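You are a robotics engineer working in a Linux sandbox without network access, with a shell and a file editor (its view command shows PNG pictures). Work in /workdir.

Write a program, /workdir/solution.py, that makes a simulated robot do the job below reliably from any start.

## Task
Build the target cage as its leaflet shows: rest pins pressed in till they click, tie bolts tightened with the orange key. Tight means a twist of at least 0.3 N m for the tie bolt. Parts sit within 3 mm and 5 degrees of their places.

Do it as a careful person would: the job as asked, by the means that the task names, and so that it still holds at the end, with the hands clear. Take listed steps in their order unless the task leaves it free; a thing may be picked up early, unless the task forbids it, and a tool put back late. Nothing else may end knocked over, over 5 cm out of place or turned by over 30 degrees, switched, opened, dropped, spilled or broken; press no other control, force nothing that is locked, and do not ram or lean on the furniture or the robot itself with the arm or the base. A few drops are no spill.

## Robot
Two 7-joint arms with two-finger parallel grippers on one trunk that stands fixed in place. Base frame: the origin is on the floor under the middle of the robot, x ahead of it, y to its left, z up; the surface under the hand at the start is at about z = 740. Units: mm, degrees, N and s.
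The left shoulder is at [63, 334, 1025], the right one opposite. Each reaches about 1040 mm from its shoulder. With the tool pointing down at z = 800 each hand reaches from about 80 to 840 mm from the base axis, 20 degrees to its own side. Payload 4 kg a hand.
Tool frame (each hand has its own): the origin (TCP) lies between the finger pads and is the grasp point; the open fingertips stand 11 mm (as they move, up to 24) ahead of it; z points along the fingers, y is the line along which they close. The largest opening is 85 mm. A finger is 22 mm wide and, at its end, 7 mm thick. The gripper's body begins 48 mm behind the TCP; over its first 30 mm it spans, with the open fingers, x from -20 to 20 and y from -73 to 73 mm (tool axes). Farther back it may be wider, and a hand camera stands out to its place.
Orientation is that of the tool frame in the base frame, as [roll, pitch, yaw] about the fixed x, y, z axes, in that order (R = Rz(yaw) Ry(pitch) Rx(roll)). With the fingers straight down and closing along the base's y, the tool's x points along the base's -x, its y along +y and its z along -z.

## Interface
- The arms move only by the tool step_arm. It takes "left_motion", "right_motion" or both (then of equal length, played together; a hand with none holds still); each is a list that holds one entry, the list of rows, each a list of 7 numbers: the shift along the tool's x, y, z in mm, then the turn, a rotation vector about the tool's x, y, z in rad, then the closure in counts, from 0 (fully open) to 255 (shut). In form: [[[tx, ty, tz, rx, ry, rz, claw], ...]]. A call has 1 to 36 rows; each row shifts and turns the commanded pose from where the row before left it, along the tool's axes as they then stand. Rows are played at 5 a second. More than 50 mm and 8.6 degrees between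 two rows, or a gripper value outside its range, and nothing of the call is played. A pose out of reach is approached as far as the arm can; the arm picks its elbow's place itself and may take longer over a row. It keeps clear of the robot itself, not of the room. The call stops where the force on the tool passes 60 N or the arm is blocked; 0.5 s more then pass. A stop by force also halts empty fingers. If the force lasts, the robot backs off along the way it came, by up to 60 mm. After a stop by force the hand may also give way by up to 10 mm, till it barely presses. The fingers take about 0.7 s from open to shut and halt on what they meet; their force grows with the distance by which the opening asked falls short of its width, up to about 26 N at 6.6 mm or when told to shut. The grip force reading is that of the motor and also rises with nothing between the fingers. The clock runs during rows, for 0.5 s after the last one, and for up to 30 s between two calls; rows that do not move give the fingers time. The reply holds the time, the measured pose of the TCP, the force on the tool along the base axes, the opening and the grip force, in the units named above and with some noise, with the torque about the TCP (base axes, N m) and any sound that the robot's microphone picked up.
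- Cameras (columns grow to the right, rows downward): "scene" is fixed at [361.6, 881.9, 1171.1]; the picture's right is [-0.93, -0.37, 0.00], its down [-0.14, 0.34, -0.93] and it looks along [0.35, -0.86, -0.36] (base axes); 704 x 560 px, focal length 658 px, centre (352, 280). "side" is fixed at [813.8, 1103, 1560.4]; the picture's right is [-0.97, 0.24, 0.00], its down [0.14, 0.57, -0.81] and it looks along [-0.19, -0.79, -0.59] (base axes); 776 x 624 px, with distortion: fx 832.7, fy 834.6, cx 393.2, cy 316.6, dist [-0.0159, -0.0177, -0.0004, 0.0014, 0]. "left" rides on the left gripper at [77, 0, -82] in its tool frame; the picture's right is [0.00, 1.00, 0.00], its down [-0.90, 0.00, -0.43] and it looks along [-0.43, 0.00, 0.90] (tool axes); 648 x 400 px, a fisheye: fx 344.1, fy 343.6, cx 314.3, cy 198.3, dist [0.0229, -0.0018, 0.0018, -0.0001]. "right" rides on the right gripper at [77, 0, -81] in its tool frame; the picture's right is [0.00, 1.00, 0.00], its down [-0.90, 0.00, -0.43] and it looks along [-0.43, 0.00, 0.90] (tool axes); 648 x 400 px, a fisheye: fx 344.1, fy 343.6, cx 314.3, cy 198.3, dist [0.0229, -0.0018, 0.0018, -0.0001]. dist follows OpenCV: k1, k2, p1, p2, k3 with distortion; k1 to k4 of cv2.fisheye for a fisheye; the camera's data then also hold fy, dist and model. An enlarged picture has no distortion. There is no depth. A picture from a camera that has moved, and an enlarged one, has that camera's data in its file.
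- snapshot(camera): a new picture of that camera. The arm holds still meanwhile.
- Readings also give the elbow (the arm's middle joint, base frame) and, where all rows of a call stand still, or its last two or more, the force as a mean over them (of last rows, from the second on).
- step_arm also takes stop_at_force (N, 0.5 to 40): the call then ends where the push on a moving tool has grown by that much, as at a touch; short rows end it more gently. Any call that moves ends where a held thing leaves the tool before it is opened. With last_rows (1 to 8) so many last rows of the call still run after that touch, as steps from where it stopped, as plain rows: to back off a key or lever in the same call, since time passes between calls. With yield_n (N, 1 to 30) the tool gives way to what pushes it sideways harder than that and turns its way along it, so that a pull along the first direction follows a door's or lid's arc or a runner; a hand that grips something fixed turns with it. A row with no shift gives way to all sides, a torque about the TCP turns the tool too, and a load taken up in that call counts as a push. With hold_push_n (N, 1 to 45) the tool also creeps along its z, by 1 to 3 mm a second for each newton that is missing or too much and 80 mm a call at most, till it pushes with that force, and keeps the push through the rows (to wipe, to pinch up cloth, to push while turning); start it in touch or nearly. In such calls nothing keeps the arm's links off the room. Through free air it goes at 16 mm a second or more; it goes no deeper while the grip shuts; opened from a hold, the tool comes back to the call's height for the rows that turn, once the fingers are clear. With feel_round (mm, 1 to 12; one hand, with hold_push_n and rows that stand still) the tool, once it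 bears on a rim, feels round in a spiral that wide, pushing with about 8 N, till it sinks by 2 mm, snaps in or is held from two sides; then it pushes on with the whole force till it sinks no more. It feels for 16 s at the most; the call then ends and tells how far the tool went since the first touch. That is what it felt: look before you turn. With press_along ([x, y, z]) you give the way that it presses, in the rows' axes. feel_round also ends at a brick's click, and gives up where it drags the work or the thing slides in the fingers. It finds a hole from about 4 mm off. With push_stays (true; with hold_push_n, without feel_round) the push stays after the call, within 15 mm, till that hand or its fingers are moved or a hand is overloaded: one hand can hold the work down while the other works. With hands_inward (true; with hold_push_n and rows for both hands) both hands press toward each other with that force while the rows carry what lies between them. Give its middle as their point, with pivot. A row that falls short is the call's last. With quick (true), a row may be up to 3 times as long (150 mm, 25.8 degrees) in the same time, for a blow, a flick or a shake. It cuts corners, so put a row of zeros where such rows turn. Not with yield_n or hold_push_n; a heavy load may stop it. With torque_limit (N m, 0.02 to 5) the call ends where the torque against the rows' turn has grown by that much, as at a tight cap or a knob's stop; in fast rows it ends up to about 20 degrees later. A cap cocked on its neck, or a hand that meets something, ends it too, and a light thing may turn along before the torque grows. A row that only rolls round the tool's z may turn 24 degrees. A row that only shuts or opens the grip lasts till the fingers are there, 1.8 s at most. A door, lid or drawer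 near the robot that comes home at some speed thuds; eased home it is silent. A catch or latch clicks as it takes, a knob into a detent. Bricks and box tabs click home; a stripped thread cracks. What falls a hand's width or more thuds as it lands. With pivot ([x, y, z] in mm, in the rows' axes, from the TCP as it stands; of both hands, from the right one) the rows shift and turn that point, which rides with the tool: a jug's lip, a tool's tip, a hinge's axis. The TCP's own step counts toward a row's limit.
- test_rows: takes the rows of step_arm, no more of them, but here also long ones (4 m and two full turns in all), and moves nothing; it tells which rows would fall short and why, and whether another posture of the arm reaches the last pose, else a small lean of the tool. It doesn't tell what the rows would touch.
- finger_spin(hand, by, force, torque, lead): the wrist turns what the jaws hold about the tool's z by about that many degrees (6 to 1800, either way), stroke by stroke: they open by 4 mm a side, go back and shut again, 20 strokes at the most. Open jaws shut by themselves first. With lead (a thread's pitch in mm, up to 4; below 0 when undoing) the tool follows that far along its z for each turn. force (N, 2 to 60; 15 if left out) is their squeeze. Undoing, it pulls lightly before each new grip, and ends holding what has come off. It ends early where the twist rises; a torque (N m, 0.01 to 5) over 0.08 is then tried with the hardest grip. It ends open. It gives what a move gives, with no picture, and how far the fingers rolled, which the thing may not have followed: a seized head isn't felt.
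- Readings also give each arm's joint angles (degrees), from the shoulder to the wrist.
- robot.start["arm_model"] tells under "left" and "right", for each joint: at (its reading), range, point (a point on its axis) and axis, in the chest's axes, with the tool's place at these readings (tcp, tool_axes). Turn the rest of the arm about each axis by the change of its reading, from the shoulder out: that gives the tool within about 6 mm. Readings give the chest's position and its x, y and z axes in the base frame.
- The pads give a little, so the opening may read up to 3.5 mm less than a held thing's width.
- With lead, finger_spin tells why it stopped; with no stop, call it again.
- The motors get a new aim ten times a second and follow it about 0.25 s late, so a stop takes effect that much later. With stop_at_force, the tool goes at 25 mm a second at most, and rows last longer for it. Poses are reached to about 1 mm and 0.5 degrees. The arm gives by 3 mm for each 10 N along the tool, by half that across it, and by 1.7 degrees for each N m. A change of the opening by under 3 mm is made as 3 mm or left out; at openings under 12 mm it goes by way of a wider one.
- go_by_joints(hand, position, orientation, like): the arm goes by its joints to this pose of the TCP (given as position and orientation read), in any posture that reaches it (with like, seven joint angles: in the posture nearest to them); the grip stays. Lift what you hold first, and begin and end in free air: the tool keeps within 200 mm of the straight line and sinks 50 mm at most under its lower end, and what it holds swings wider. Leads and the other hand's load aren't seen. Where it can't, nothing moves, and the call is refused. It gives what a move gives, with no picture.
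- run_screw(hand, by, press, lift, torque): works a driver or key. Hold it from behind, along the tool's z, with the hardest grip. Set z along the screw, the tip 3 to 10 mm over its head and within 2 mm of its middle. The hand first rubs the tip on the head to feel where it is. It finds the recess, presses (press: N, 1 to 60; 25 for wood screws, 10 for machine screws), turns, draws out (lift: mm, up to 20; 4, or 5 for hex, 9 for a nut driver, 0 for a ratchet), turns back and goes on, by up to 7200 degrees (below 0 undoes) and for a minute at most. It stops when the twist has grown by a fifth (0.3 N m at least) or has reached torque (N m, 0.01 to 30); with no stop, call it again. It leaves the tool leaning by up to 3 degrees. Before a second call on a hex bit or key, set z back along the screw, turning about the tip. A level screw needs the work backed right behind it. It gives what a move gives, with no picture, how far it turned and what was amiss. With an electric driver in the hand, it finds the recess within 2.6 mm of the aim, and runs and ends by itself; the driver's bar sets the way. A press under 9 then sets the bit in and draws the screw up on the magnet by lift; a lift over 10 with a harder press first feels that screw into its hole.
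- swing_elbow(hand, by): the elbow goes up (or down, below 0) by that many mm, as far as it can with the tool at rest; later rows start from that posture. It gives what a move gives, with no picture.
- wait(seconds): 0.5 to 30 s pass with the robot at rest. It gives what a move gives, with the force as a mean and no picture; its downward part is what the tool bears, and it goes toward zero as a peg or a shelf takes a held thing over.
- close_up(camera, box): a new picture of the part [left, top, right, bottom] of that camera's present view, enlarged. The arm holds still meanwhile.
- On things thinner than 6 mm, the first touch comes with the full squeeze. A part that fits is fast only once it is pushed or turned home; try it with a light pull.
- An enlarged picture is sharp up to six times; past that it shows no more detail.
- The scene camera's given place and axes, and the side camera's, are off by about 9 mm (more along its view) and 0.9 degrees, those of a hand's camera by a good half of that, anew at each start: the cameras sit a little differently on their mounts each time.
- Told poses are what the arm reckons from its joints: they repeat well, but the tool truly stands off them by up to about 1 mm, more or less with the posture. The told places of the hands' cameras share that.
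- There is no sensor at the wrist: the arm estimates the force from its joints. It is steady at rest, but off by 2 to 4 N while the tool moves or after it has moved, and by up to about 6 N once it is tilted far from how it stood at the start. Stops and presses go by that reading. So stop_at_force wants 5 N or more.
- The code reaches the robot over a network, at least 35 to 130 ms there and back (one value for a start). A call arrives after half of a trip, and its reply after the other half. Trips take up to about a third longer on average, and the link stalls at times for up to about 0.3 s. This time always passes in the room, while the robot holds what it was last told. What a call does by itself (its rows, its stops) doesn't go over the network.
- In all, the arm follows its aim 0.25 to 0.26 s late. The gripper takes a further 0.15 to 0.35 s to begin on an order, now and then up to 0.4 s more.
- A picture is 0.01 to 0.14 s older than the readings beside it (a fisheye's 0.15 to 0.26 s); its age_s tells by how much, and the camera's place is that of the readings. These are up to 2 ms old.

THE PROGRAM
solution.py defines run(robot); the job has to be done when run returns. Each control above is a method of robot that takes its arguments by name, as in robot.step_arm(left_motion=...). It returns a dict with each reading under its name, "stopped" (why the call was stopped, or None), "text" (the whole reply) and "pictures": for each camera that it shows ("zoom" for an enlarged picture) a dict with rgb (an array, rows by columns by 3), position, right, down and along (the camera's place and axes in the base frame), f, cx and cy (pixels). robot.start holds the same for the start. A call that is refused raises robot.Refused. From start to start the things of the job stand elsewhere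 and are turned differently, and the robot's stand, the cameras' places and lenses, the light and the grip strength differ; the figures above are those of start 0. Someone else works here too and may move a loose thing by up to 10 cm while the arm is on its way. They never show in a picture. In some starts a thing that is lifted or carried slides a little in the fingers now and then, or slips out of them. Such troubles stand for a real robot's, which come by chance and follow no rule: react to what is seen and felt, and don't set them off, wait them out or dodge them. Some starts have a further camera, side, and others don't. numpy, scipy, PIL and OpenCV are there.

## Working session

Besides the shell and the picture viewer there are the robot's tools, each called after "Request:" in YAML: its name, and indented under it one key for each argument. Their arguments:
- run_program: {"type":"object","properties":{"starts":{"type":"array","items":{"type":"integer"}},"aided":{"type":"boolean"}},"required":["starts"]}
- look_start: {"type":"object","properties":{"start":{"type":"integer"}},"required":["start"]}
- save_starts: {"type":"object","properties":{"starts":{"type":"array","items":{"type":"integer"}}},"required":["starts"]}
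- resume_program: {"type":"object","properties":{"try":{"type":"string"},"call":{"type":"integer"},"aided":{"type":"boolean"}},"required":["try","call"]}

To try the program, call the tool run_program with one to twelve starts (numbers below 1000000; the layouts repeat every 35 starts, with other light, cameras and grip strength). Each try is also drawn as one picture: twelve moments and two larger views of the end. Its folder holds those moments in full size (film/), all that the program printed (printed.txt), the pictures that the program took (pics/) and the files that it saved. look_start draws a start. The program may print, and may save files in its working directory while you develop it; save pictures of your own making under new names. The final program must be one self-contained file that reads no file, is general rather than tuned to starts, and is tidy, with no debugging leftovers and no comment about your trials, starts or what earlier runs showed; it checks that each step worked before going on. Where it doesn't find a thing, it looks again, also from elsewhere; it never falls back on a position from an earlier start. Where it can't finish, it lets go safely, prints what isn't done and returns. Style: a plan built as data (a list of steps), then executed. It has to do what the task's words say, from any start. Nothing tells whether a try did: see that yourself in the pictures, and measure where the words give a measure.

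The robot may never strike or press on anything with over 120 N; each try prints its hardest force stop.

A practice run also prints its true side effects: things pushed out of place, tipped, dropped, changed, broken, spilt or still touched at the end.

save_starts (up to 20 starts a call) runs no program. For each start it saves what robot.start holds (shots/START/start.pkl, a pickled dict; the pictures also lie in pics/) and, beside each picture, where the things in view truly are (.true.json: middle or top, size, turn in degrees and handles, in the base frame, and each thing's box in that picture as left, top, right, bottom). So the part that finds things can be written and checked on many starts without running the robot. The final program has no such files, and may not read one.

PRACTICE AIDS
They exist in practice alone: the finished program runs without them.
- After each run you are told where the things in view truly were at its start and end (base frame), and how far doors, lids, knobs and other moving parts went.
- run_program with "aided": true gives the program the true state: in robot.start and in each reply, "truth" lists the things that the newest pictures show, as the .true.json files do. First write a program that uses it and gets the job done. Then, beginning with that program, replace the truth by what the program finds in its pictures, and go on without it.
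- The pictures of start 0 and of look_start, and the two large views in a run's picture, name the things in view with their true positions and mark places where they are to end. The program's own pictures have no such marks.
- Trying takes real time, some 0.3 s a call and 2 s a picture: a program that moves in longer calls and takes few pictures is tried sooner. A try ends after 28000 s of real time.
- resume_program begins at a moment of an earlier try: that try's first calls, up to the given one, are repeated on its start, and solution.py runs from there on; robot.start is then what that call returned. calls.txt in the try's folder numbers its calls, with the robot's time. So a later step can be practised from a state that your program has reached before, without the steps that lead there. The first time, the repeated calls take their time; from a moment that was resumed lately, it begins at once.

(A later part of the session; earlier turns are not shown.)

Request:
run_program:
  starts: [27,29,30,31,32,10,16,11,22,49,47,40]
  aided: true

```text
start 27: the program ran to its end; ended at 1295 s after 649 calls; force stops 0; side effects: none; picture: runs/025_start27/film.png
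truly, at the start (base frame, mm): cage base plate middle [624.0, 1.0, 747.0], turned -97.0 degrees; hexagon post middle [447.0, 169.0, 770.0], turned -151.0 degrees; hexagon post middle [448.0, 109.0, 770.0], turned 167.0 degrees; hexagon post middle [707.0, 250.0, 770.0], turned -88.0 degrees; hexagon post middle [385.0, 184.0, 770.0], turned -139.0 degrees; hexagon post middle [535.0, 253.0, 770.0], turned 79.0 degrees; hexagon post middle [607.0, 249.0, 770.0], turned 130.0 degrees; hexagon post middle [801.0, 270.0, 770.0], turned -72.0 degrees; hexagon post middle [447.0, 240.0, 770.0], turned 173.0 degrees; long cage bar middle [403.0, 10.0, 748.0], turned -89.0 degrees; short cage bar middle [505.0, -157.0, 748.0], turned 1.0 degrees; long cage bar middle [477.0, -26.0, 748.0], turned -85.0 degrees; short cage bar middle [530.0, 60.0, 748.0], turned -90.0 degrees; tie bolt middle [618.0, -234.0, 814.0], turned -93.0 degrees; tie bolt middle [615.0, -298.0, 814.0], turned -93.0 degrees; tie bolt middle [678.0, -236.0, 814.0], turned -93.0 degrees
truly, at the end (base frame, mm): cage base plate middle [621.0, -2.0, 747.0], turned -97.0 degrees; hexagon post middle [575.0, -77.0, 776.0], turned 147.0 degrees; hexagon post middle [646.0, -86.0, 837.0], turned 143.0 degrees; hexagon post middle [667.0, 73.0, 837.0], turned -98.0 degrees; hexagon post middle [575.0, -77.0, 837.0], turned 140.0 degrees; hexagon post middle [667.0, 73.0, 776.0], turned 25.0 degrees; hexagon post middle [595.0, 82.0, 776.0], turned 26.0 degrees; hexagon post middle [647.0, -86.0, 776.0], turned -97.0 degrees; hexagon post middle [595.0, 82.0, 837.0], turned -94.0 degrees; long cage bar middle [585.0, 2.0, 807.0], turned -97.0 degrees; short cage bar middle [610.0, -81.0, 868.0], turned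 -7.0 degrees; long cage bar middle [657.0, -6.0, 807.0], turned -97.0 degrees; short cage bar middle [631.0, 77.0, 868.0], turned -7.0 degrees; tie bolt middle [667.0, 72.0, 815.0], turned -76.0 degrees; tie bolt middle [575.0, -77.0, 815.0], turned -96.0 degrees; tie bolt middle [595.0, 82.0, 815.0], turned -18.0 degrees
[2768|  67|t1294|c649|v164] end

start 29: the program ran to its end; ended at 1327 s after 677 calls; force stops 0; side effects: none; picture: runs/025_start29/film.png
truly, at the start (base frame, mm): cage base plate middle [668.0, 50.0, 747.0], turned 93.0 degrees; hexagon post middle [861.0, 332.0, 770.0], turned -47.0 degrees; hexagon post middle [565.0, -40.0, 770.0], turned 74.0 degrees; hexagon post middle [521.0, 345.0, 770.0], turned -15.0 degrees; hexagon post middle [676.0, 193.0, 770.0], turned 110.0 degrees; hexagon post middle [584.0, 183.0, 770.0], turned 175.0 degrees; hexagon post middle [654.0, 351.0, 770.0], turned -95.0 degrees; hexagon post middle [794.0, 300.0, 770.0], turned 130.0 degrees; hexagon post middle [630.0, 182.0, 770.0], turned 85.0 degrees; long cage bar middle [468.0, 7.0, 748.0], turned -93.0 degrees; short cage bar middle [567.0, 76.0, 748.0], turned 98.0 degrees; long cage bar middle [518.0, 70.0, 748.0], turned -90.0 degrees; short cage bar middle [455.0, 290.0, 748.0], turned -69.0 degrees; tie bolt middle [606.0, -137.0, 814.0], turned -86.0 degrees; tie bolt middle [610.0, -201.0, 814.0], turned -86.0 degrees; tie bolt middle [666.0, -133.0, 814.0], turned -86.0 degrees
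truly, at the end (base frame, mm): cage base plate middle [661.0, 53.0, 747.0], turned 93.0 degrees; hexagon post middle [693.0, 134.0, 837.0], turned -26.0 degrees; hexagon post middle [702.0, -25.0, 837.0], turned 94.0 degrees; hexagon post middle [621.0, 131.0, 837.0], turned -26.0 degrees; hexagon post middle [693.0, 135.0, 776.0], turned 94.0 degrees; hexagon post middle [629.0, -28.0, 837.0], turned -145.0 degrees; hexagon post middle [629.0, -29.0, 776.0], turned -147.0 degrees; hexagon post middle [702.0, -25.0, 776.0], turned 93.0 degrees; hexagon post middle [621.0, 131.0, 776.0], turned 93.0 degrees; long cage bar middle [698.0, 54.0, 807.0], turned -87.0 degrees; short cage bar middle [665.0, -27.0, 868.0], turned -178.0 degrees; long cage bar middle [625.0, 52.0, 807.0], turned -87.0 degrees; short cage bar middle [657.0, 133.0, 868.0], turned 2.0 degrees; tie bolt middle [621.0, 131.0, 815.0], turned -52.0 degrees; tie bolt middle [702.0, -25.0, 815.0], turned -77.0 degrees; tie bolt middle [693.0, 135.0, 815.0], turned -69.0 degrees
[2861|  67|t1327|c677|v168] end

start 30: the program ran to its end; ended at 1861 s after 853 calls; force stops 0; side effects: none; picture: runs/025_start30/film.png
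truly, at the start (base frame, mm): cage base plate middle [624.0, -76.0, 747.0], turned -98.0 degrees; hexagon post middle [769.0, 111.0, 770.0], turned -154.0 degrees; hexagon post middle [641.0, 202.0, 770.0], turned -171.0 degrees; hexagon post middle [369.0, 44.0, 770.0], turned -160.0 degrees; hexagon post middle [726.0, 83.0, 770.0], turned 92.0 degrees; hexagon post middle [407.0, 132.0, 770.0], turned -86.0 degrees; hexagon post middle [426.0, 181.0, 770.0], turned -99.0 degrees; hexagon post middle [510.0, 202.0, 770.0], turned -85.0 degrees; hexagon post middle [654.0, 37.0, 759.0], turned 144.0 degrees; long cage bar middle [421.0, -54.0, 748.0], turned -87.0 degrees; short cage bar middle [526.0, -148.0, 748.0], turned -90.0 degrees; long cage bar middle [478.0, -113.0, 748.0], turned -88.0 degrees; short cage bar middle [526.0, -12.0, 748.0], turned -90.0 degrees; tie bolt middle [608.0, -285.0, 814.0], turned -86.0 degrees; tie bolt middle [612.0, -349.0, 814.0], turned -86.0 degrees; tie bolt middle [668.0, -281.0, 814.0], turned -86.0 degrees
truly, at the end (base frame, mm): cage base plate middle [620.0, -81.0, 747.0], turned -99.0 degrees; hexagon post middle [571.0, -154.0, 837.0], turned 141.0 degrees; hexagon post middle [597.0, 3.0, 776.0], turned 141.0 degrees; hexagon post middle [571.0, -155.0, 776.0], turned -102.0 degrees; hexagon post middle [642.0, -166.0, 776.0], turned 21.0 degrees; hexagon post middle [597.0, 3.0, 837.0], turned -99.0 degrees; hexagon post middle [642.0, -166.0, 837.0], turned -98.0 degrees; hexagon post middle [668.0, -8.0, 837.0], turned -98.0 degrees; hexagon post middle [668.0, -8.0, 776.0], turned -100.0 degrees; long cage bar middle [656.0, -87.0, 807.0], turned -99.0 degrees; short cage bar middle [607.0, -160.0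, 868.0], turned 171.0 degrees; long cage bar middle [584.0, -76.0, 807.0], turned -99.0 degrees; short cage bar middle [632.0, -2.0, 868.0], turned -9.0 degrees; tie bolt middle [597.0, 3.0, 815.0], turned -141.0 degrees; tie bolt middle [642.0, -166.0, 815.0], turned -32.0 degrees; tie bolt middle [668.0, -8.0, 815.0], turned -163.0 degrees
press in a rest pin (2 of 3): the rest pin has slipped out of the fingers
press in a rest pin (2 of 3): the rest pin can't be brought to its place as it sits in the fingers
stand an upper post (2 of 4): the post has slipped out of the fingers
lay a short bar (1 of 2): the short bar has slipped out of the fingers
drop in a tie bolt (1 of 4): the tie bolt has slipped out of the fingers
drop in a tie bolt (4 of 4): the fingers did not get the tie bolt
[3759| 214|t1861|c853|v205] end

start 31: the program ran to its end; ended at 2218 s after 1179 calls; force stops 0; side effects: none; picture: runs/025_start31/film.png
truly, at the start (base frame, mm): cage base plate middle [631.0, -35.0, 747.0], turned -76.0 degrees; hexagon post middle [435.0, 116.0, 770.0], turned 140.0 degrees; hexagon post middle [392.0, 162.0, 770.0], turned 79.0 degrees; hexagon post middle [463.0, 218.0, 770.0], turned 157.0 degrees; hexagon post middle [559.0, 146.0, 776.0], turned -90.0 degrees; hexagon post middle [400.0, 231.0, 770.0], turned -1.0 degrees; hexagon post middle [657.0, 253.0, 759.0], turned 163.0 degrees; hexagon post middle [804.0, 215.0, 770.0], turned 91.0 degrees; hexagon post middle [553.0, 245.0, 770.0], turned 161.0 degrees; long cage bar middle [414.0, -40.0, 748.0], turned -84.0 degrees; short cage bar middle [518.0, -107.0, 748.0], turned -86.0 degrees; long cage bar middle [468.0, -30.0, 748.0], turned -90.0 degrees; short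 cage bar middle [518.0, 51.0, 748.0], turned -90.0 degrees; tie bolt middle [633.0, -218.0, 814.0], turned -89.0 degrees; tie bolt middle [634.0, -282.0, 814.0], turned -89.0 degrees; tie bolt middle [693.0, -217.0, 814.0], turned -89.0 degrees
truly, at the end (base frame, mm): cage base plate middle [626.0, -36.0, 747.0], turned -77.0 degrees; hexagon post middle [573.0, 34.0, 776.0], turned 43.0 degrees; hexagon post middle [609.0, -122.0, 837.0], turned 161.0 degrees; hexagon post middle [643.0, 50.0, 837.0], turned 42.0 degrees; hexagon post middle [643.0, 50.0, 776.0], turned -77.0 degrees; hexagon post middle [573.0, 34.0, 837.0], turned -79.0 degrees; hexagon post middle [679.0, -105.0, 837.0], turned 44.0 degrees; hexagon post middle [679.0, -105.0, 776.0], turned 43.0 degrees; hexagon post middle [609.0, -122.0, 776.0], turned -77.0 degrees; long cage bar middle [661.0, -27.0, 807.0], turned -77.0 degrees; short cage bar middle [608.0, 42.0, 868.0], turned 13.0 degrees; long cage bar middle [591.0, -44.0, 807.0], turned -77.0 degrees; short cage bar middle [644.0, -114.0, 868.0], turned 13.0 degrees; tie bolt middle [573.0, 34.0, 815.0], turned 30.0 degrees; tie bolt middle [643.0, 50.0, 815.0], turned -21.0 degrees; tie bolt middle [679.0, -106.0, 815.0], turned -177.0 degrees
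stand a lower post (2 of 4): the post has slipped out of the fingers
stand a lower post (3 of 4): the post does not go into its place
drop in a tie bolt (2 of 4): the tie bolt has slipped out of the fingers
drop in a tie bolt (3 of 4): the tie bolt has slipped out of the fingers
drop in a tie bolt (4 of 4): the tie bolt is not where it was put
drop in a tie bolt (4 of 4): the tie bolt is not where it was put
drop in a tie bolt (4 of 4): the tie bolt has slipped out of the fingers
drop in a tie bolt (4 of 4): the tie bolt is not where it was put
drop in a tie bolt (4 of 4): the tie bolt has slipped out of the fingers
[4053| 208|t2218|c1179|v280] end

start 32: the program ran to its end; ended at 1314 s after 656 calls; force stops 0; side effects: none; picture: runs/025_start32/film.png
truly, at the start (base frame, mm): cage base plate middle [641.0, -59.0, 747.0], turned -97.0 degrees; hexagon post middle [801.0, 221.0, 770.0], turned -12.0 degrees; hexagon post middle [404.0, 199.0, 770.0], turned 127.0 degrees; hexagon post middle [438.0, 156.0, 751.0], turned -93.0 degrees; hexagon post middle [559.0, 146.0, 776.0], turned -90.0 degrees; hexagon post middle [456.0, 252.0, 770.0], turned -31.0 degrees; hexagon post middle [593.0, 250.0, 770.0], turned 103.0 degrees; hexagon post middle [432.0, 122.0, 770.0], turned 28.0 degrees; hexagon post middle [685.0, 96.0, 770.0], turned 169.0 degrees; long cage bar middle [385.0, 1.0, 748.0], turned -91.0 degrees; short cage bar middle [534.0, -129.0, 748.0], turned -94.0 degrees; long cage bar middle [471.0, -44.0, 748.0], turned -93.0 degrees; short cage bar middle [535.0, -4.0, 748.0], turned 76.0 degrees; tie bolt middle [562.0, -233.0, 814.0], turned -87.0 degrees; tie bolt middle [565.0, -297.0, 814.0], turned -87.0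 degrees; tie bolt middle [622.0, -230.0, 814.0], turned -87.0 degrees
truly, at the end (base frame, mm): cage base plate middle [632.0, -61.0, 747.0], turned -98.0 degrees; hexagon post middle [607.0, 24.0, 837.0], turned 21.0 degrees; hexagon post middle [678.0, 14.0, 837.0], turned 142.0 degrees; hexagon post middle [586.0, -135.0, 837.0], turned -101.0 degrees; hexagon post middle [607.0, 23.0, 776.0], turned -101.0 degrees; hexagon post middle [585.0, -135.0, 776.0], turned -99.0 degrees; hexagon post middle [678.0, 14.0, 776.0], turned 22.0 degrees; hexagon post middle [657.0, -144.0, 837.0], turned 22.0 degrees; hexagon post middle [657.0, -145.0, 776.0], turned -157.0 degrees; long cage bar middle [668.0, -65.0, 807.0], turned -98.0 degrees; short cage bar middle [643.0, 19.0, 868.0], turned -8.0 degrees; long cage bar middle [596.0, -56.0, 807.0], turned -98.0 degrees; short cage bar middle [622.0, -139.0, 868.0], turned -8.0 degrees; tie bolt middle [607.0, 23.0, 815.0], turned -43.0 degrees; tie bolt middle [586.0, -135.0, 815.0], turned -45.0 degrees; tie bolt middle [678.0, 14.0, 815.0], turned -88.0 degrees
[2878|  70|t1314|c656|v162] end

start 10: the program ran to its end; ended at 3026 s after 1373 calls; force stops 0; side effects: tc bolt2 on the floor; picture: runs/025_start10/film.png
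truly, at the start (base frame, mm): cage base plate middle [701.0, 122.0, 747.0], turned 178.0 degrees; hexagon post middle [526.0, 285.0, 770.0], turned -32.0 degrees; hexagon post middle [582.0, 352.0, 770.0], turned -98.0 degrees; hexagon post middle [538.0, 342.0, 770.0], turned 132.0 degrees; hexagon post middle [463.0, 104.0, 770.0], turned 173.0 degrees; hexagon post middle [838.0, 339.0, 770.0], turned 46.0 degrees; hexagon post middle [669.0, 210.0, 770.0], turned -27.0 degrees; hexagon post middle [691.0, 348.0, 770.0], turned -62.0 degrees; hexagon post middle [779.0, 206.0, 770.0], turned 95.0 degrees; long cage bar middle [511.0, 69.0, 748.0], turned -86.0 degrees; short cage bar middle [707.0, -9.0, 748.0], turned -63.0 degrees; long cage bar middle [568.0, 70.0, 748.0], turned -90.0 degrees; short cage bar middle [514.0, 212.0, 748.0], turned 151.0 degrees; tie bolt middle [698.0, -147.0, 814.0], turned -93.0 degrees; tie bolt middle [695.0, -210.0, 814.0], turned -93.0 degrees; tie bolt middle [758.0, -150.0, 814.0], turned -93.0 degrees
truly, at the end (base frame, mm): cage base plate middle [660.0, 122.0, 747.0], turned 170.0 degrees; hexagon post middle [589.0, 172.0, 776.0], turned -69.0 degrees; hexagon post middle [576.0, 101.0, 837.0], turned 169.0 degrees; hexagon post middle [589.0, 172.0, 837.0], turned 49.0 degrees; hexagon post middle [575.0, 101.0, 776.0], turned 170.0 degrees; hexagon post middle [733.0, 72.0, 837.0], turned 50.0 degrees; hexagon post middle [733.0, 72.0, 776.0], turned -71.0 degrees; hexagon post middle [746.0, 143.0, 837.0], turned -10.0 degrees; hexagon post middle [746.0, 143.0, 776.0], turned 49.0 degrees; long cage bar middle [654.0, 87.0, 807.0], turned -10.0 degrees; short cage bar middle [739.0, 107.0, 868.0],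 turned 79.0 degrees; long cage bar middle [667.0, 157.0, 807.0], turned -11.0 degrees; short cage bar middle [582.0, 136.0, 868.0], turned 80.0 degrees; tie bolt middle [746.0, 142.0, 819.0], turned -68.0 degrees; tie bolt middle [732.0, 72.0, 819.0], turned -94.0 degrees; tie bolt middle [635.0, -437.0, 7.0], turned -169.0 degrees
lay a long bar (1 of 2): the long bar does not go into its place
drop in a tie bolt (2 of 4): the tie bolt is not where it was put
take stock after a surprise: not to be found: tie bolt
take stock after a surprise: not to be found: tie bolt
drop in a tie bolt (2 of 4): the tie bolt does not go into its place
drop in a tie bolt (2 of 4): the tie bolt does not go into its place
take stock after a surprise: not to be found: tie bolt
take stock after a surprise: not to be found: tie bolt
take stock after a surprise: not to be found: tie bolt
take stock after a surprise: not to be found: tie bolt
[5897|1958|t2993|c1371|v372] GIVE UP take stock after a surprise
[5923|1958|t3026|c1373|v372] end

start 16: the program ran to its end; ended at 1301 s after 626 calls; force stops 0; side effects: none; picture: runs/025_start16/film.png
truly, at the start (base frame, mm): cage base plate middle [583.0, -88.0, 747.0], turned -90.0 degrees; hexagon post middle [368.0, 72.0, 770.0], turned 74.0 degrees; hexagon post middle [668.0, 130.0, 770.0], turned 154.0 degrees; hexagon post middle [559.0, 200.0, 770.0], turned -77.0 degrees; hexagon post middle [321.0, 87.0, 770.0], turned 24.0 degrees; hexagon post middle [567.0, 154.0, 776.0], turned -90.0 degrees; hexagon post middle [663.0, 45.0, 770.0], turned 157.0 degrees; hexagon post middle [723.0, 202.0, 770.0], turned 58.0 degrees; hexagon post middle [357.0, 149.0, 770.0], turned -155.0 degrees; long cage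 bar middle [353.0, -79.0, 748.0], turned -104.0 degrees; short cage bar middle [485.0, -158.0, 748.0], turned -84.0 degrees; long cage bar middle [433.0, -54.0, 748.0], turned -90.0 degrees; short cage bar middle [476.0, -41.0, 748.0], turned -91.0 degrees; tie bolt middle [533.0, -256.0, 814.0], turned -90.0 degrees; tie bolt middle [532.0, -320.0, 814.0], turned -90.0 degrees; tie bolt middle [593.0, -256.0, 814.0], turned -90.0 degrees
truly, at the end (base frame, mm): cage base plate middle [582.0, -88.0, 747.0], turned -91.0 degrees; hexagon post middle [619.0, -8.0, 837.0], turned 29.0 degrees; hexagon post middle [546.0, -167.0, 776.0], turned 149.0 degrees; hexagon post middle [547.0, -8.0, 776.0], turned -90.0 degrees; hexagon post middle [547.0, -7.0, 837.0], turned -91.0 degrees; hexagon post middle [618.0, -168.0, 837.0], turned -91.0 degrees; hexagon post middle [618.0, -168.0, 776.0], turned 150.0 degrees; hexagon post middle [619.0, -8.0, 776.0], turned 30.0 degrees; hexagon post middle [546.0, -167.0, 837.0], turned -91.0 degrees; long cage bar middle [618.0, -88.0, 807.0], turned -90.0 degrees; short cage bar middle [583.0, -8.0, 868.0], turned -1.0 degrees; long cage bar middle [547.0, -87.0, 807.0], turned -91.0 degrees; short cage bar middle [581.0, -168.0, 868.0], turned -1.0 degrees; tie bolt middle [547.0, -7.0, 815.0], turned -148.0 degrees; tie bolt middle [546.0, -167.0, 815.0], turned -142.0 degrees; tie bolt middle [618.0, -168.0, 815.0], turned -160.0 degrees
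[2751|  80|t1301|c626|v157] end

start 11: the program ran to its end; ended at 1084 s after 665 calls; force stops 0; side effects: none; picture: runs/025_start11/film.png
truly, at the start (base frame, mm): cage base plate middle [670.0, -46.0, 747.0], turned -91.0 degrees; hexagon post middle [467.0, 211.0, 770.0], turned 78.0 degrees; hexagon post middle [484.0, 122.0, 770.0], turned 87.0 degrees; hexagon post middle [793.0, 258.0, 770.0], turned 105.0 degrees; hexagon post middle [613.0, 97.0, 770.0], turned -110.0 degrees; hexagon post middle [437.0, 117.0, 770.0], turned -124.0 degrees; hexagon post middle [550.0, 204.0, 776.0], turned 132.0 degrees; hexagon post middle [788.0, 190.0, 751.0], turned -100.0 degrees; hexagon post middle [826.0, 207.0, 770.0], turned -27.0 degrees; long cage bar middle [435.0, -43.0, 748.0], turned -90.0 degrees; short cage bar middle [559.0, -91.0, 748.0], turned -89.0 degrees; long cage bar middle [496.0, -17.0, 748.0], turned -100.0 degrees; short cage bar middle [564.0, 25.0, 748.0], turned -90.0 degrees; tie bolt middle [613.0, -213.0, 814.0], turned -85.0 degrees; tie bolt middle [618.0, -277.0, 814.0], turned -85.0 degrees; tie bolt middle [672.0, -208.0, 814.0], turned -85.0 degrees
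truly, at the end (base frame, mm): cage base plate middle [671.0, -47.0, 747.0], turned -91.0 degrees; hexagon post middle [705.0, -127.0, 837.0], turned 29.0 degrees; hexagon post middle [633.0, -126.0, 837.0], turned 29.0 degrees; hexagon post middle [636.0, 34.0, 776.0], turned 148.0 degrees; hexagon post middle [633.0, -126.0, 776.0], turned -90.0 degrees; hexagon post middle [708.0, 32.0, 837.0], turned -91.0 degrees; hexagon post middle [708.0, 33.0, 776.0], turned 149.0 degrees; hexagon post middle [705.0, -127.0, 776.0], turned 28.0 degrees; hexagon post middle [636.0, 33.0, 837.0], turned 29.0 degrees; long cage bar middle [635.0, -46.0, 807.0], turned -91.0 degrees; short cage bar middle [672.0, 33.0, 868.0], turned -1.0 degrees; long cage bar middle [706.0, -48.0, 807.0], turned -91.0 degrees; short cage bar middle [669.0, -127.0, 868.0], turned -1.0 degrees; tie bolt middle [705.0, -127.0, 819.0], turned -16.0 degrees; tie bolt middle [633.0, -126.0, 819.0], turned -16.0 degrees; tie bolt middle [674.0, -212.0, 815.0], turned -72.0 degrees
drop in a tie bolt (4 of 4): the tie bolt has slipped out of the fingers
drop in a tie bolt (4 of 4): the tie bolt is not where it was
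drop in a tie bolt (4 of 4): the tie bolt is not where it was
drop in a tie bolt (4 of 4): the tie bolt is not where it was
drop in a tie bolt (4 of 4): something is in the way of the fingers
drop in a tie bolt (4 of 4): the fingers did not get the tie bolt
[1863| 228|t1065|c663|v164] GIVE UP drop in a tie bolt (4 of 4)
[1877| 229|t1084|c665|v164] end

start 22: the program ran to its end; ended at 1430 s after 706 calls; force stops 0; side effects: none; picture: runs/025_start22/film.png
truly, at the start (base frame, mm): cage base plate middle [680.0, -98.0, 747.0], turned -87.0 degrees; hexagon post middle [462.0, 25.0, 770.0], turned -161.0 degrees; hexagon post middle [454.0, 148.0, 770.0], turned 119.0 degrees; hexagon post middle [511.0, 80.0, 770.0], turned -123.0 degrees; hexagon post middle [437.0, 94.0, 770.0], turned 121.0 degrees; hexagon post middle [803.0, 203.0, 770.0], turned -142.0 degrees; hexagon post middle [768.0, -151.0, 770.0], turned -102.0 degrees; hexagon post middle [651.0, 40.0, 770.0], turned 57.0 degrees; hexagon post middle [731.0, 38.0, 770.0], turned -32.0 degrees; long cage bar middle [441.0, -110.0, 748.0], turned -107.0 degrees; short cage bar middle [589.0, -140.0, 748.0], turned -92.0 degrees; long cage bar middle [517.0, -84.0, 748.0], turned -89.0 degrees; short cage bar middle [587.0, 4.0, 748.0], turned -92.0 degrees; tie bolt middle [589.0, -251.0, 814.0], turned -91.0 degrees; tie bolt middle [588.0, -315.0, 814.0], turned -91.0 degrees; tie bolt middle [649.0, -252.0, 814.0], turned -91.0 degrees
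truly, at the end (base frame, mm): cage base plate middle [674.0, -98.0, 747.0], turned -88.0 degrees; hexagon post middle [641.0, -179.0, 776.0], turned -86.0 degrees; hexagon post middle [713.0, -176.0, 776.0], turned 31.0 degrees; hexagon post middle [708.0, -17.0, 837.0], turned -88.0 degrees; hexagon post middle [641.0, -179.0, 837.0], turned 32.0 degrees; hexagon post middle [635.0, -19.0, 837.0], turned 149.0 degrees; hexagon post middle [708.0, -17.0, 776.0], turned -88.0 degrees; hexagon post middle [713.0, -176.0, 837.0], turned 31.0 degrees; hexagon post middle [635.0, -19.0, 776.0], turned -93.0 degrees; long cage bar middle [710.0, -97.0, 807.0], turned -88.0 degrees; short cage bar middle [677.0, -177.0, 868.0], turned 2.0 degrees; long cage bar middle [638.0, -99.0, 807.0], turned -88.0 degrees; short cage bar middle [671.0, -18.0, 868.0], turned 2.0 degrees; tie bolt middle [636.0, -19.0, 815.0], turned -102.0 degrees; tie bolt middle [713.0, -177.0, 815.0], turned -163.0 degrees; tie bolt middle [707.0, -17.0, 815.0], turned -144.0 degrees
tighten a tie bolt (2 of 4): the key does not come out of the bolt
[2939|  76|t1430|c706|v175] end

start 49: the program ran to its end; ended at 1411 s after 697 calls; force stops 0; side effects: none; picture: runs/025_start49/film.png
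truly, at the start (base frame, mm): cage base plate middle [638.0, 84.0, 747.0], turned -94.0 degrees; hexagon post middle [417.0, 332.0, 770.0], turned 130.0 degrees; hexagon post middle [445.0, 210.0, 770.0], turned -3.0 degrees; hexagon post middle [578.0, 344.0, 770.0], turned 72.0 degrees; hexagon post middle [386.0, 245.0, 770.0], turned 144.0 degrees; hexagon post middle [441.0, 263.0, 770.0], turned -6.0 degrees; hexagon post middle [392.0, 181.0, 770.0], turned 176.0 degrees; hexagon post middle [501.0, 348.0, 770.0], turned 141.0 degrees; hexagon post middle [761.0, 337.0, 751.0], turned 82.0 degrees; long cage bar middle [407.0, 57.0, 748.0], turned 84.0 degrees; short cage bar middle [531.0, 22.0, 748.0], turned 105.0 degrees; long cage bar middle [463.0, 63.0, 748.0], turned -94.0 degrees; short cage bar middle [526.0, 138.0, 748.0], turned -90.0 degrees; tie bolt middle [644.0, -79.0, 814.0], turned -91.0 degrees; tie bolt middle [643.0, -143.0, 814.0], turned -91.0 degrees; tie bolt middle [704.0, -80.0, 814.0], turned -91.0 degrees
truly, at the end (base frame, mm): cage base plate middle [634.0, 83.0, 747.0], turned -93.0 degrees; hexagon post middle [602.0, 165.0, 837.0], turned 146.0 degrees; hexagon post middle [674.0, 161.0, 776.0], turned 27.0 degrees; hexagon post middle [665.0, 2.0, 776.0], turned 28.0 degrees; hexagon post middle [593.0, 6.0, 837.0], turned -93.0 degrees; hexagon post middle [674.0, 161.0, 837.0], turned -94.0 degrees; hexagon post middle [665.0, 2.0, 837.0], turned 148.0 degrees; hexagon post middle [602.0, 165.0, 776.0], turned 147.0 degrees; hexagon post middle [593.0, 6.0, 776.0], turned 148.0 degrees; long cage bar middle [669.0, 81.0, 807.0], turned 87.0 degrees; short cage bar middle [638.0, 163.0, 868.0], turned 176.0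 degrees; long cage bar middle [597.0, 85.0, 807.0], turned -93.0 degrees; short cage bar middle [629.0, 4.0, 868.0], turned -3.0 degrees; tie bolt middle [602.0, 165.0, 815.0], turned -162.0 degrees; tie bolt middle [674.0, 161.0, 815.0], turned -97.0 degrees; tie bolt middle [665.0, 2.0, 815.0], turned -111.0 degrees
stand an upper post (2 of 4): something is in the way of the fingers
[2861|  72|t1411|c697|v171] end

start 47: the program ran to its end; ended at 1224 s after 565 calls; force stops 0; side effects: none; picture: runs/025_start47/film.png
truly, at the start (base frame, mm): cage base plate middle [545.0, -524.0, 747.0], turned -136.0 degrees; hexagon post middle [485.0, -287.0, 770.0], turned 155.0 degrees; hexagon post middle [548.0, -213.0, 770.0], turned -17.0 degrees; hexagon post middle [461.0, -231.0, 770.0], turned 13.0 degrees; hexagon post middle [880.0, -423.0, 770.0], turned -111.0 degrees; hexagon post middle [675.0, -254.0, 770.0], turned -47.0 degrees; hexagon post middle [672.0, -448.0, 770.0], turned -135.0 degrees; hexagon post middle [728.0, -297.0, 770.0], turned 43.0 degrees; hexagon post middle [572.0, -171.0, 770.0], turned 168.0 degrees; long cage bar middle [346.0, -332.0, 748.0], turned -133.0 degrees; short cage bar middle [238.0, -451.0, 748.0], turned 42.0 degrees; long cage bar middle [404.0, -399.0, 748.0], turned -135.0 degrees; short cage bar middle [490.0, -388.0, 748.0], turned 35.0 degrees; tie bolt middle [380.0, -618.0, 814.0], turned -134.0 degrees; tie bolt middle [336.0, -665.0, 814.0], turned -134.0 degrees; tie bolt middle [423.0, -660.0, 814.0], turned -134.0 degrees
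truly, at the end (base frame, mm): cage base plate middle [545.0, -523.0, 747.0], turned -136.0 degrees; hexagon post middle [463.0, -553.0, 776.0], turned 104.0 degrees; hexagon post middle [578.0, -442.0, 776.0], turned -16.0 degrees; hexagon post middle [463.0, -553.0, 837.0], turned -16.0 degrees; hexagon post middle [513.0, -605.0, 776.0], turned -137.0 degrees; hexagon post middle [513.0, -604.0, 837.0], turned -137.0 degrees; hexagon post middle [578.0, -442.0, 837.0], turned -136.0 degrees; hexagon post middle [628.0, -494.0, 837.0], turned -16.0 degrees; hexagon post middle [628.0, -494.0, 776.0], turned 103.0 degrees; long cage bar middle [521.0, -497.0, 807.0], turned -136.0 degrees; short cage bar middle [488.0, -579.0, 868.0], turned -46.0 degrees; long cage bar middle [571.0, -549.0, 807.0], turned -136.0 degrees; short cage bar middle [603.0, -468.0, 868.0], turned -46.0 degrees; tie bolt middle [513.0, -605.0, 815.0], turned -146.0 degrees; tie bolt middle [628.0, -494.0, 815.0], turned -167.0 degrees; tie bolt middle [463.0, -553.0, 815.0], turned -126.0 degrees
[2704|  69|t1224|c565|v144] end

start 40: the program ran to its end; ended at 1311 s after 677 calls; force stops 0; side effects: none; picture: runs/025_start40/film.png
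truly, at the start (base frame, mm): cage base plate middle [693.0, 122.0, 747.0], turned -96.0 degrees; hexagon post middle [748.0, 397.0, 770.0], turned -140.0 degrees; hexagon post middle [438.0, -2.0, 770.0], turned 46.0 degrees; hexagon post middle [586.0, 243.0, 770.0], turned -110.0 degrees; hexagon post middle [449.0, 400.0, 770.0], turned 155.0 degrees; hexagon post middle [584.0, 401.0, 770.0], turned -96.0 degrees; hexagon post middle [494.0, -1.0, 770.0], turned 174.0 degrees; hexagon post middle [855.0, 385.0, 770.0], turned -99.0 degrees; hexagon post middle [746.0, 235.0, 759.0], turned -33.0 degrees; long cage bar middle [470.0, 124.0, 748.0], turned -91.0 degrees; short cage bar middle [593.0, 143.0, 748.0], turned 82.0 degrees; long cage bar middle [530.0, 127.0, 748.0], turned -82.0 degrees; short cage bar middle [450.0, 314.0, 748.0], turned 98.0 degrees; tie bolt middle [595.0, -70.0, 814.0], turned -87.0 degrees; tie bolt middle [598.0, -134.0, 814.0], turned -87.0 degrees; tie bolt middle [655.0, -67.0, 814.0], turned -87.0 degrees
truly, at the end (base frame, mm): cage base plate middle [684.0, 123.0, 747.0], turned -96.0 degrees; hexagon post middle [712.0, 40.0, 776.0], turned 144.0 degrees; hexagon post middle [728.0, 199.0, 776.0], turned 26.0 degrees; hexagon post middle [640.0, 47.0, 776.0], turned -95.0 degrees; hexagon post middle [656.0, 207.0, 776.0], turned 145.0 degrees; hexagon post middle [656.0, 207.0, 837.0], turned 145.0 degrees; hexagon post middle [640.0, 47.0, 837.0], turned 146.0 degrees; hexagon post middle [712.0, 40.0, 837.0], turned -96.0 degrees; hexagon post middle [728.0, 199.0, 837.0], turned 27.0 degrees; long cage bar middle [648.0, 127.0, 807.0], turned -96.0 degrees; short cage bar middle [676.0, 44.0, 868.0], turned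 174.0 degrees; long cage bar middle [720.0, 120.0, 807.0], turned -96.0 degrees; short cage bar middle [692.0, 203.0, 868.0], turned 174.0 degrees; tie bolt middle [656.0, 206.0, 815.0], turned -83.0 degrees; tie bolt middle [712.0, 40.0, 815.0], turned -71.0 degrees; tie bolt middle [728.0, 199.0, 815.0], turned -78.0 degrees
[2800|  76|t1311|c677|v173] end
```

```bash
cd /workdir; ls; ls runs | tail -15; wc -l src/*; cat dev/tr.sh; cat dev/lg.sh
```

```text
dev
pics
runs
shots
solution.py
src
start0
v
024_start26
024_start4
024_start8
025_start10
025_start11
025_start16
025_start22
025_start27
025_start29
025_start30
025_start31
025_start32
025_start40
025_start47
025_start49
   123 src/a_geometry.py
   249 src/b_shapes.py
   334 src/c_vision.py
   205 src/d_arms.py
   260 src/e_bench.py
    80 src/f_routes.py
   227 src/g_search.py
   190 src/h_moves.py
   226 src/i_looking.py
   384 src/j_handling.py
   103 src/k_choosing.py
    97 src/l_sliding.py
   198 src/m_rescue.py
   188 src/n_fitting.py
    57 src/o_plan.py
     2 src/z_debug.py
  2923 total
#!/bin/bash
# tr.sh RUNNUMBER : troubles of all starts
for d in runs/$1_start*; do echo "== ${d#runs/}"; grep -E "\] (TROUBLE|GIVE UP|end)" $d/log.txt | sed 's/^\[ *[0-9]*| *[0-9]*|/[/; s/did not get through: stopped in//; s/; the commanded.*//; s/TROUBLE //' | cut -c1-130; done
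#!/bin/bash
# lg.sh RUN from to  (robot seconds)
cut -c1-230 runs/$1/log.txt | grep -v test_rows | sed 's/^\[ *[0-9]*| *[0-9]*|/[/; s/, / /g; s/leaflet step //' | awk -v a=${2:-0} -v b=${3:-99999} '{t=substr($1,3)+0; if(t>=a&&t<=b)print}'
```

```bash
cd /workdir; dev/tr.sh 025
```

```text
== 025_start10
[t563|c404|v104] the long bar does not go into its place 
[t852|c626|v160] the tie bolt is not where it was put 
[t1103|c707|v184] not to be found: tie bolt 
[t1408|c795|v208] not to be found: tie bolt 
[t1707|c922|v243] the tie bolt does not go into its place 
[t1944|c1031|v272] the tie bolt does not go into its place 
[t2191|c1124|v300] not to be found: tie bolt 
[t2455|c1205|v324] not to be found: tie bolt 
[t2723|c1286|v348] not to be found: tie bolt 
[t2993|c1371|v372] not to be found: tie bolt 
[t2993|c1371|v372] GIVE UP take stock after a surprise
[t3026|c1373|v372] end
== 025_start11
[t725|c513|v125] the tie bolt has slipped out of the fingers 
[t761|c531|v130] the tie bolt is not where it was 
[t779|c548|v135] the tie bolt is not where it was 
[t856|c580|v144] the tie bolt is not where it was 
[t919|c602|v148] something is in the way of the fingers 
[t960|c621|v152] the fingers did not get the tie bolt 
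[t1065|c663|v164] GIVE UP drop in a tie bolt (4 of 4)
[t1084|c665|v164] end
== 025_start16
[t1301|c626|v157] end
== 025_start22
[t1068|c596|v146] the key does not come out of the bolt 
[t1430|c706|v175] end
== 025_start27
[t1294|c649|v164] end
== 025_start29
[t1327|c677|v168] end
== 025_start30
[t286|c149|v36] the rest pin has slipped out of the fingers 
[t334|c173|v41] the rest pin can't be brought to its place as it sits in the fingers 
[t666|c407|v97] the post has slipped out of the fingers 
[t808|c499|v117] the short bar has slipped out of the fingers 
[t893|c561|v132] the tie bolt has slipped out of the fingers 
[t1089|c660|v155] the fingers did not get the tie bolt 
[t1861|c853|v205] end
== 025_start31
[t314|c197|v46] the post has slipped out of the fingers 
[t454|c299|v76] the post does not go into its place 
[t901|c623|v157] the tie bolt has slipped out of the fingers 
[t967|c668|v167] the tie bolt has slipped out of the fingers 
[t1119|c749|v185] the tie bolt is not where it was put 
[t1224|c813|v198] the tie bolt is not where it was put 
[t1341|c876|v207] the tie bolt has slipped out of the fingers 
[t1406|c919|v218] the tie bolt is not where it was put 
[t1493|c973|v227] the tie bolt has slipped out of the fingers 
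[t2218|c1179|v280] end
== 025_start32
[t1314|c656|v162] end
== 025_start40
[t1311|c677|v173] end
== 025_start47
[t1224|c565|v144] end
== 025_start49
[t478|c332|v80] something is in the way of the fingers 
[t1411|c697|v171] end
```

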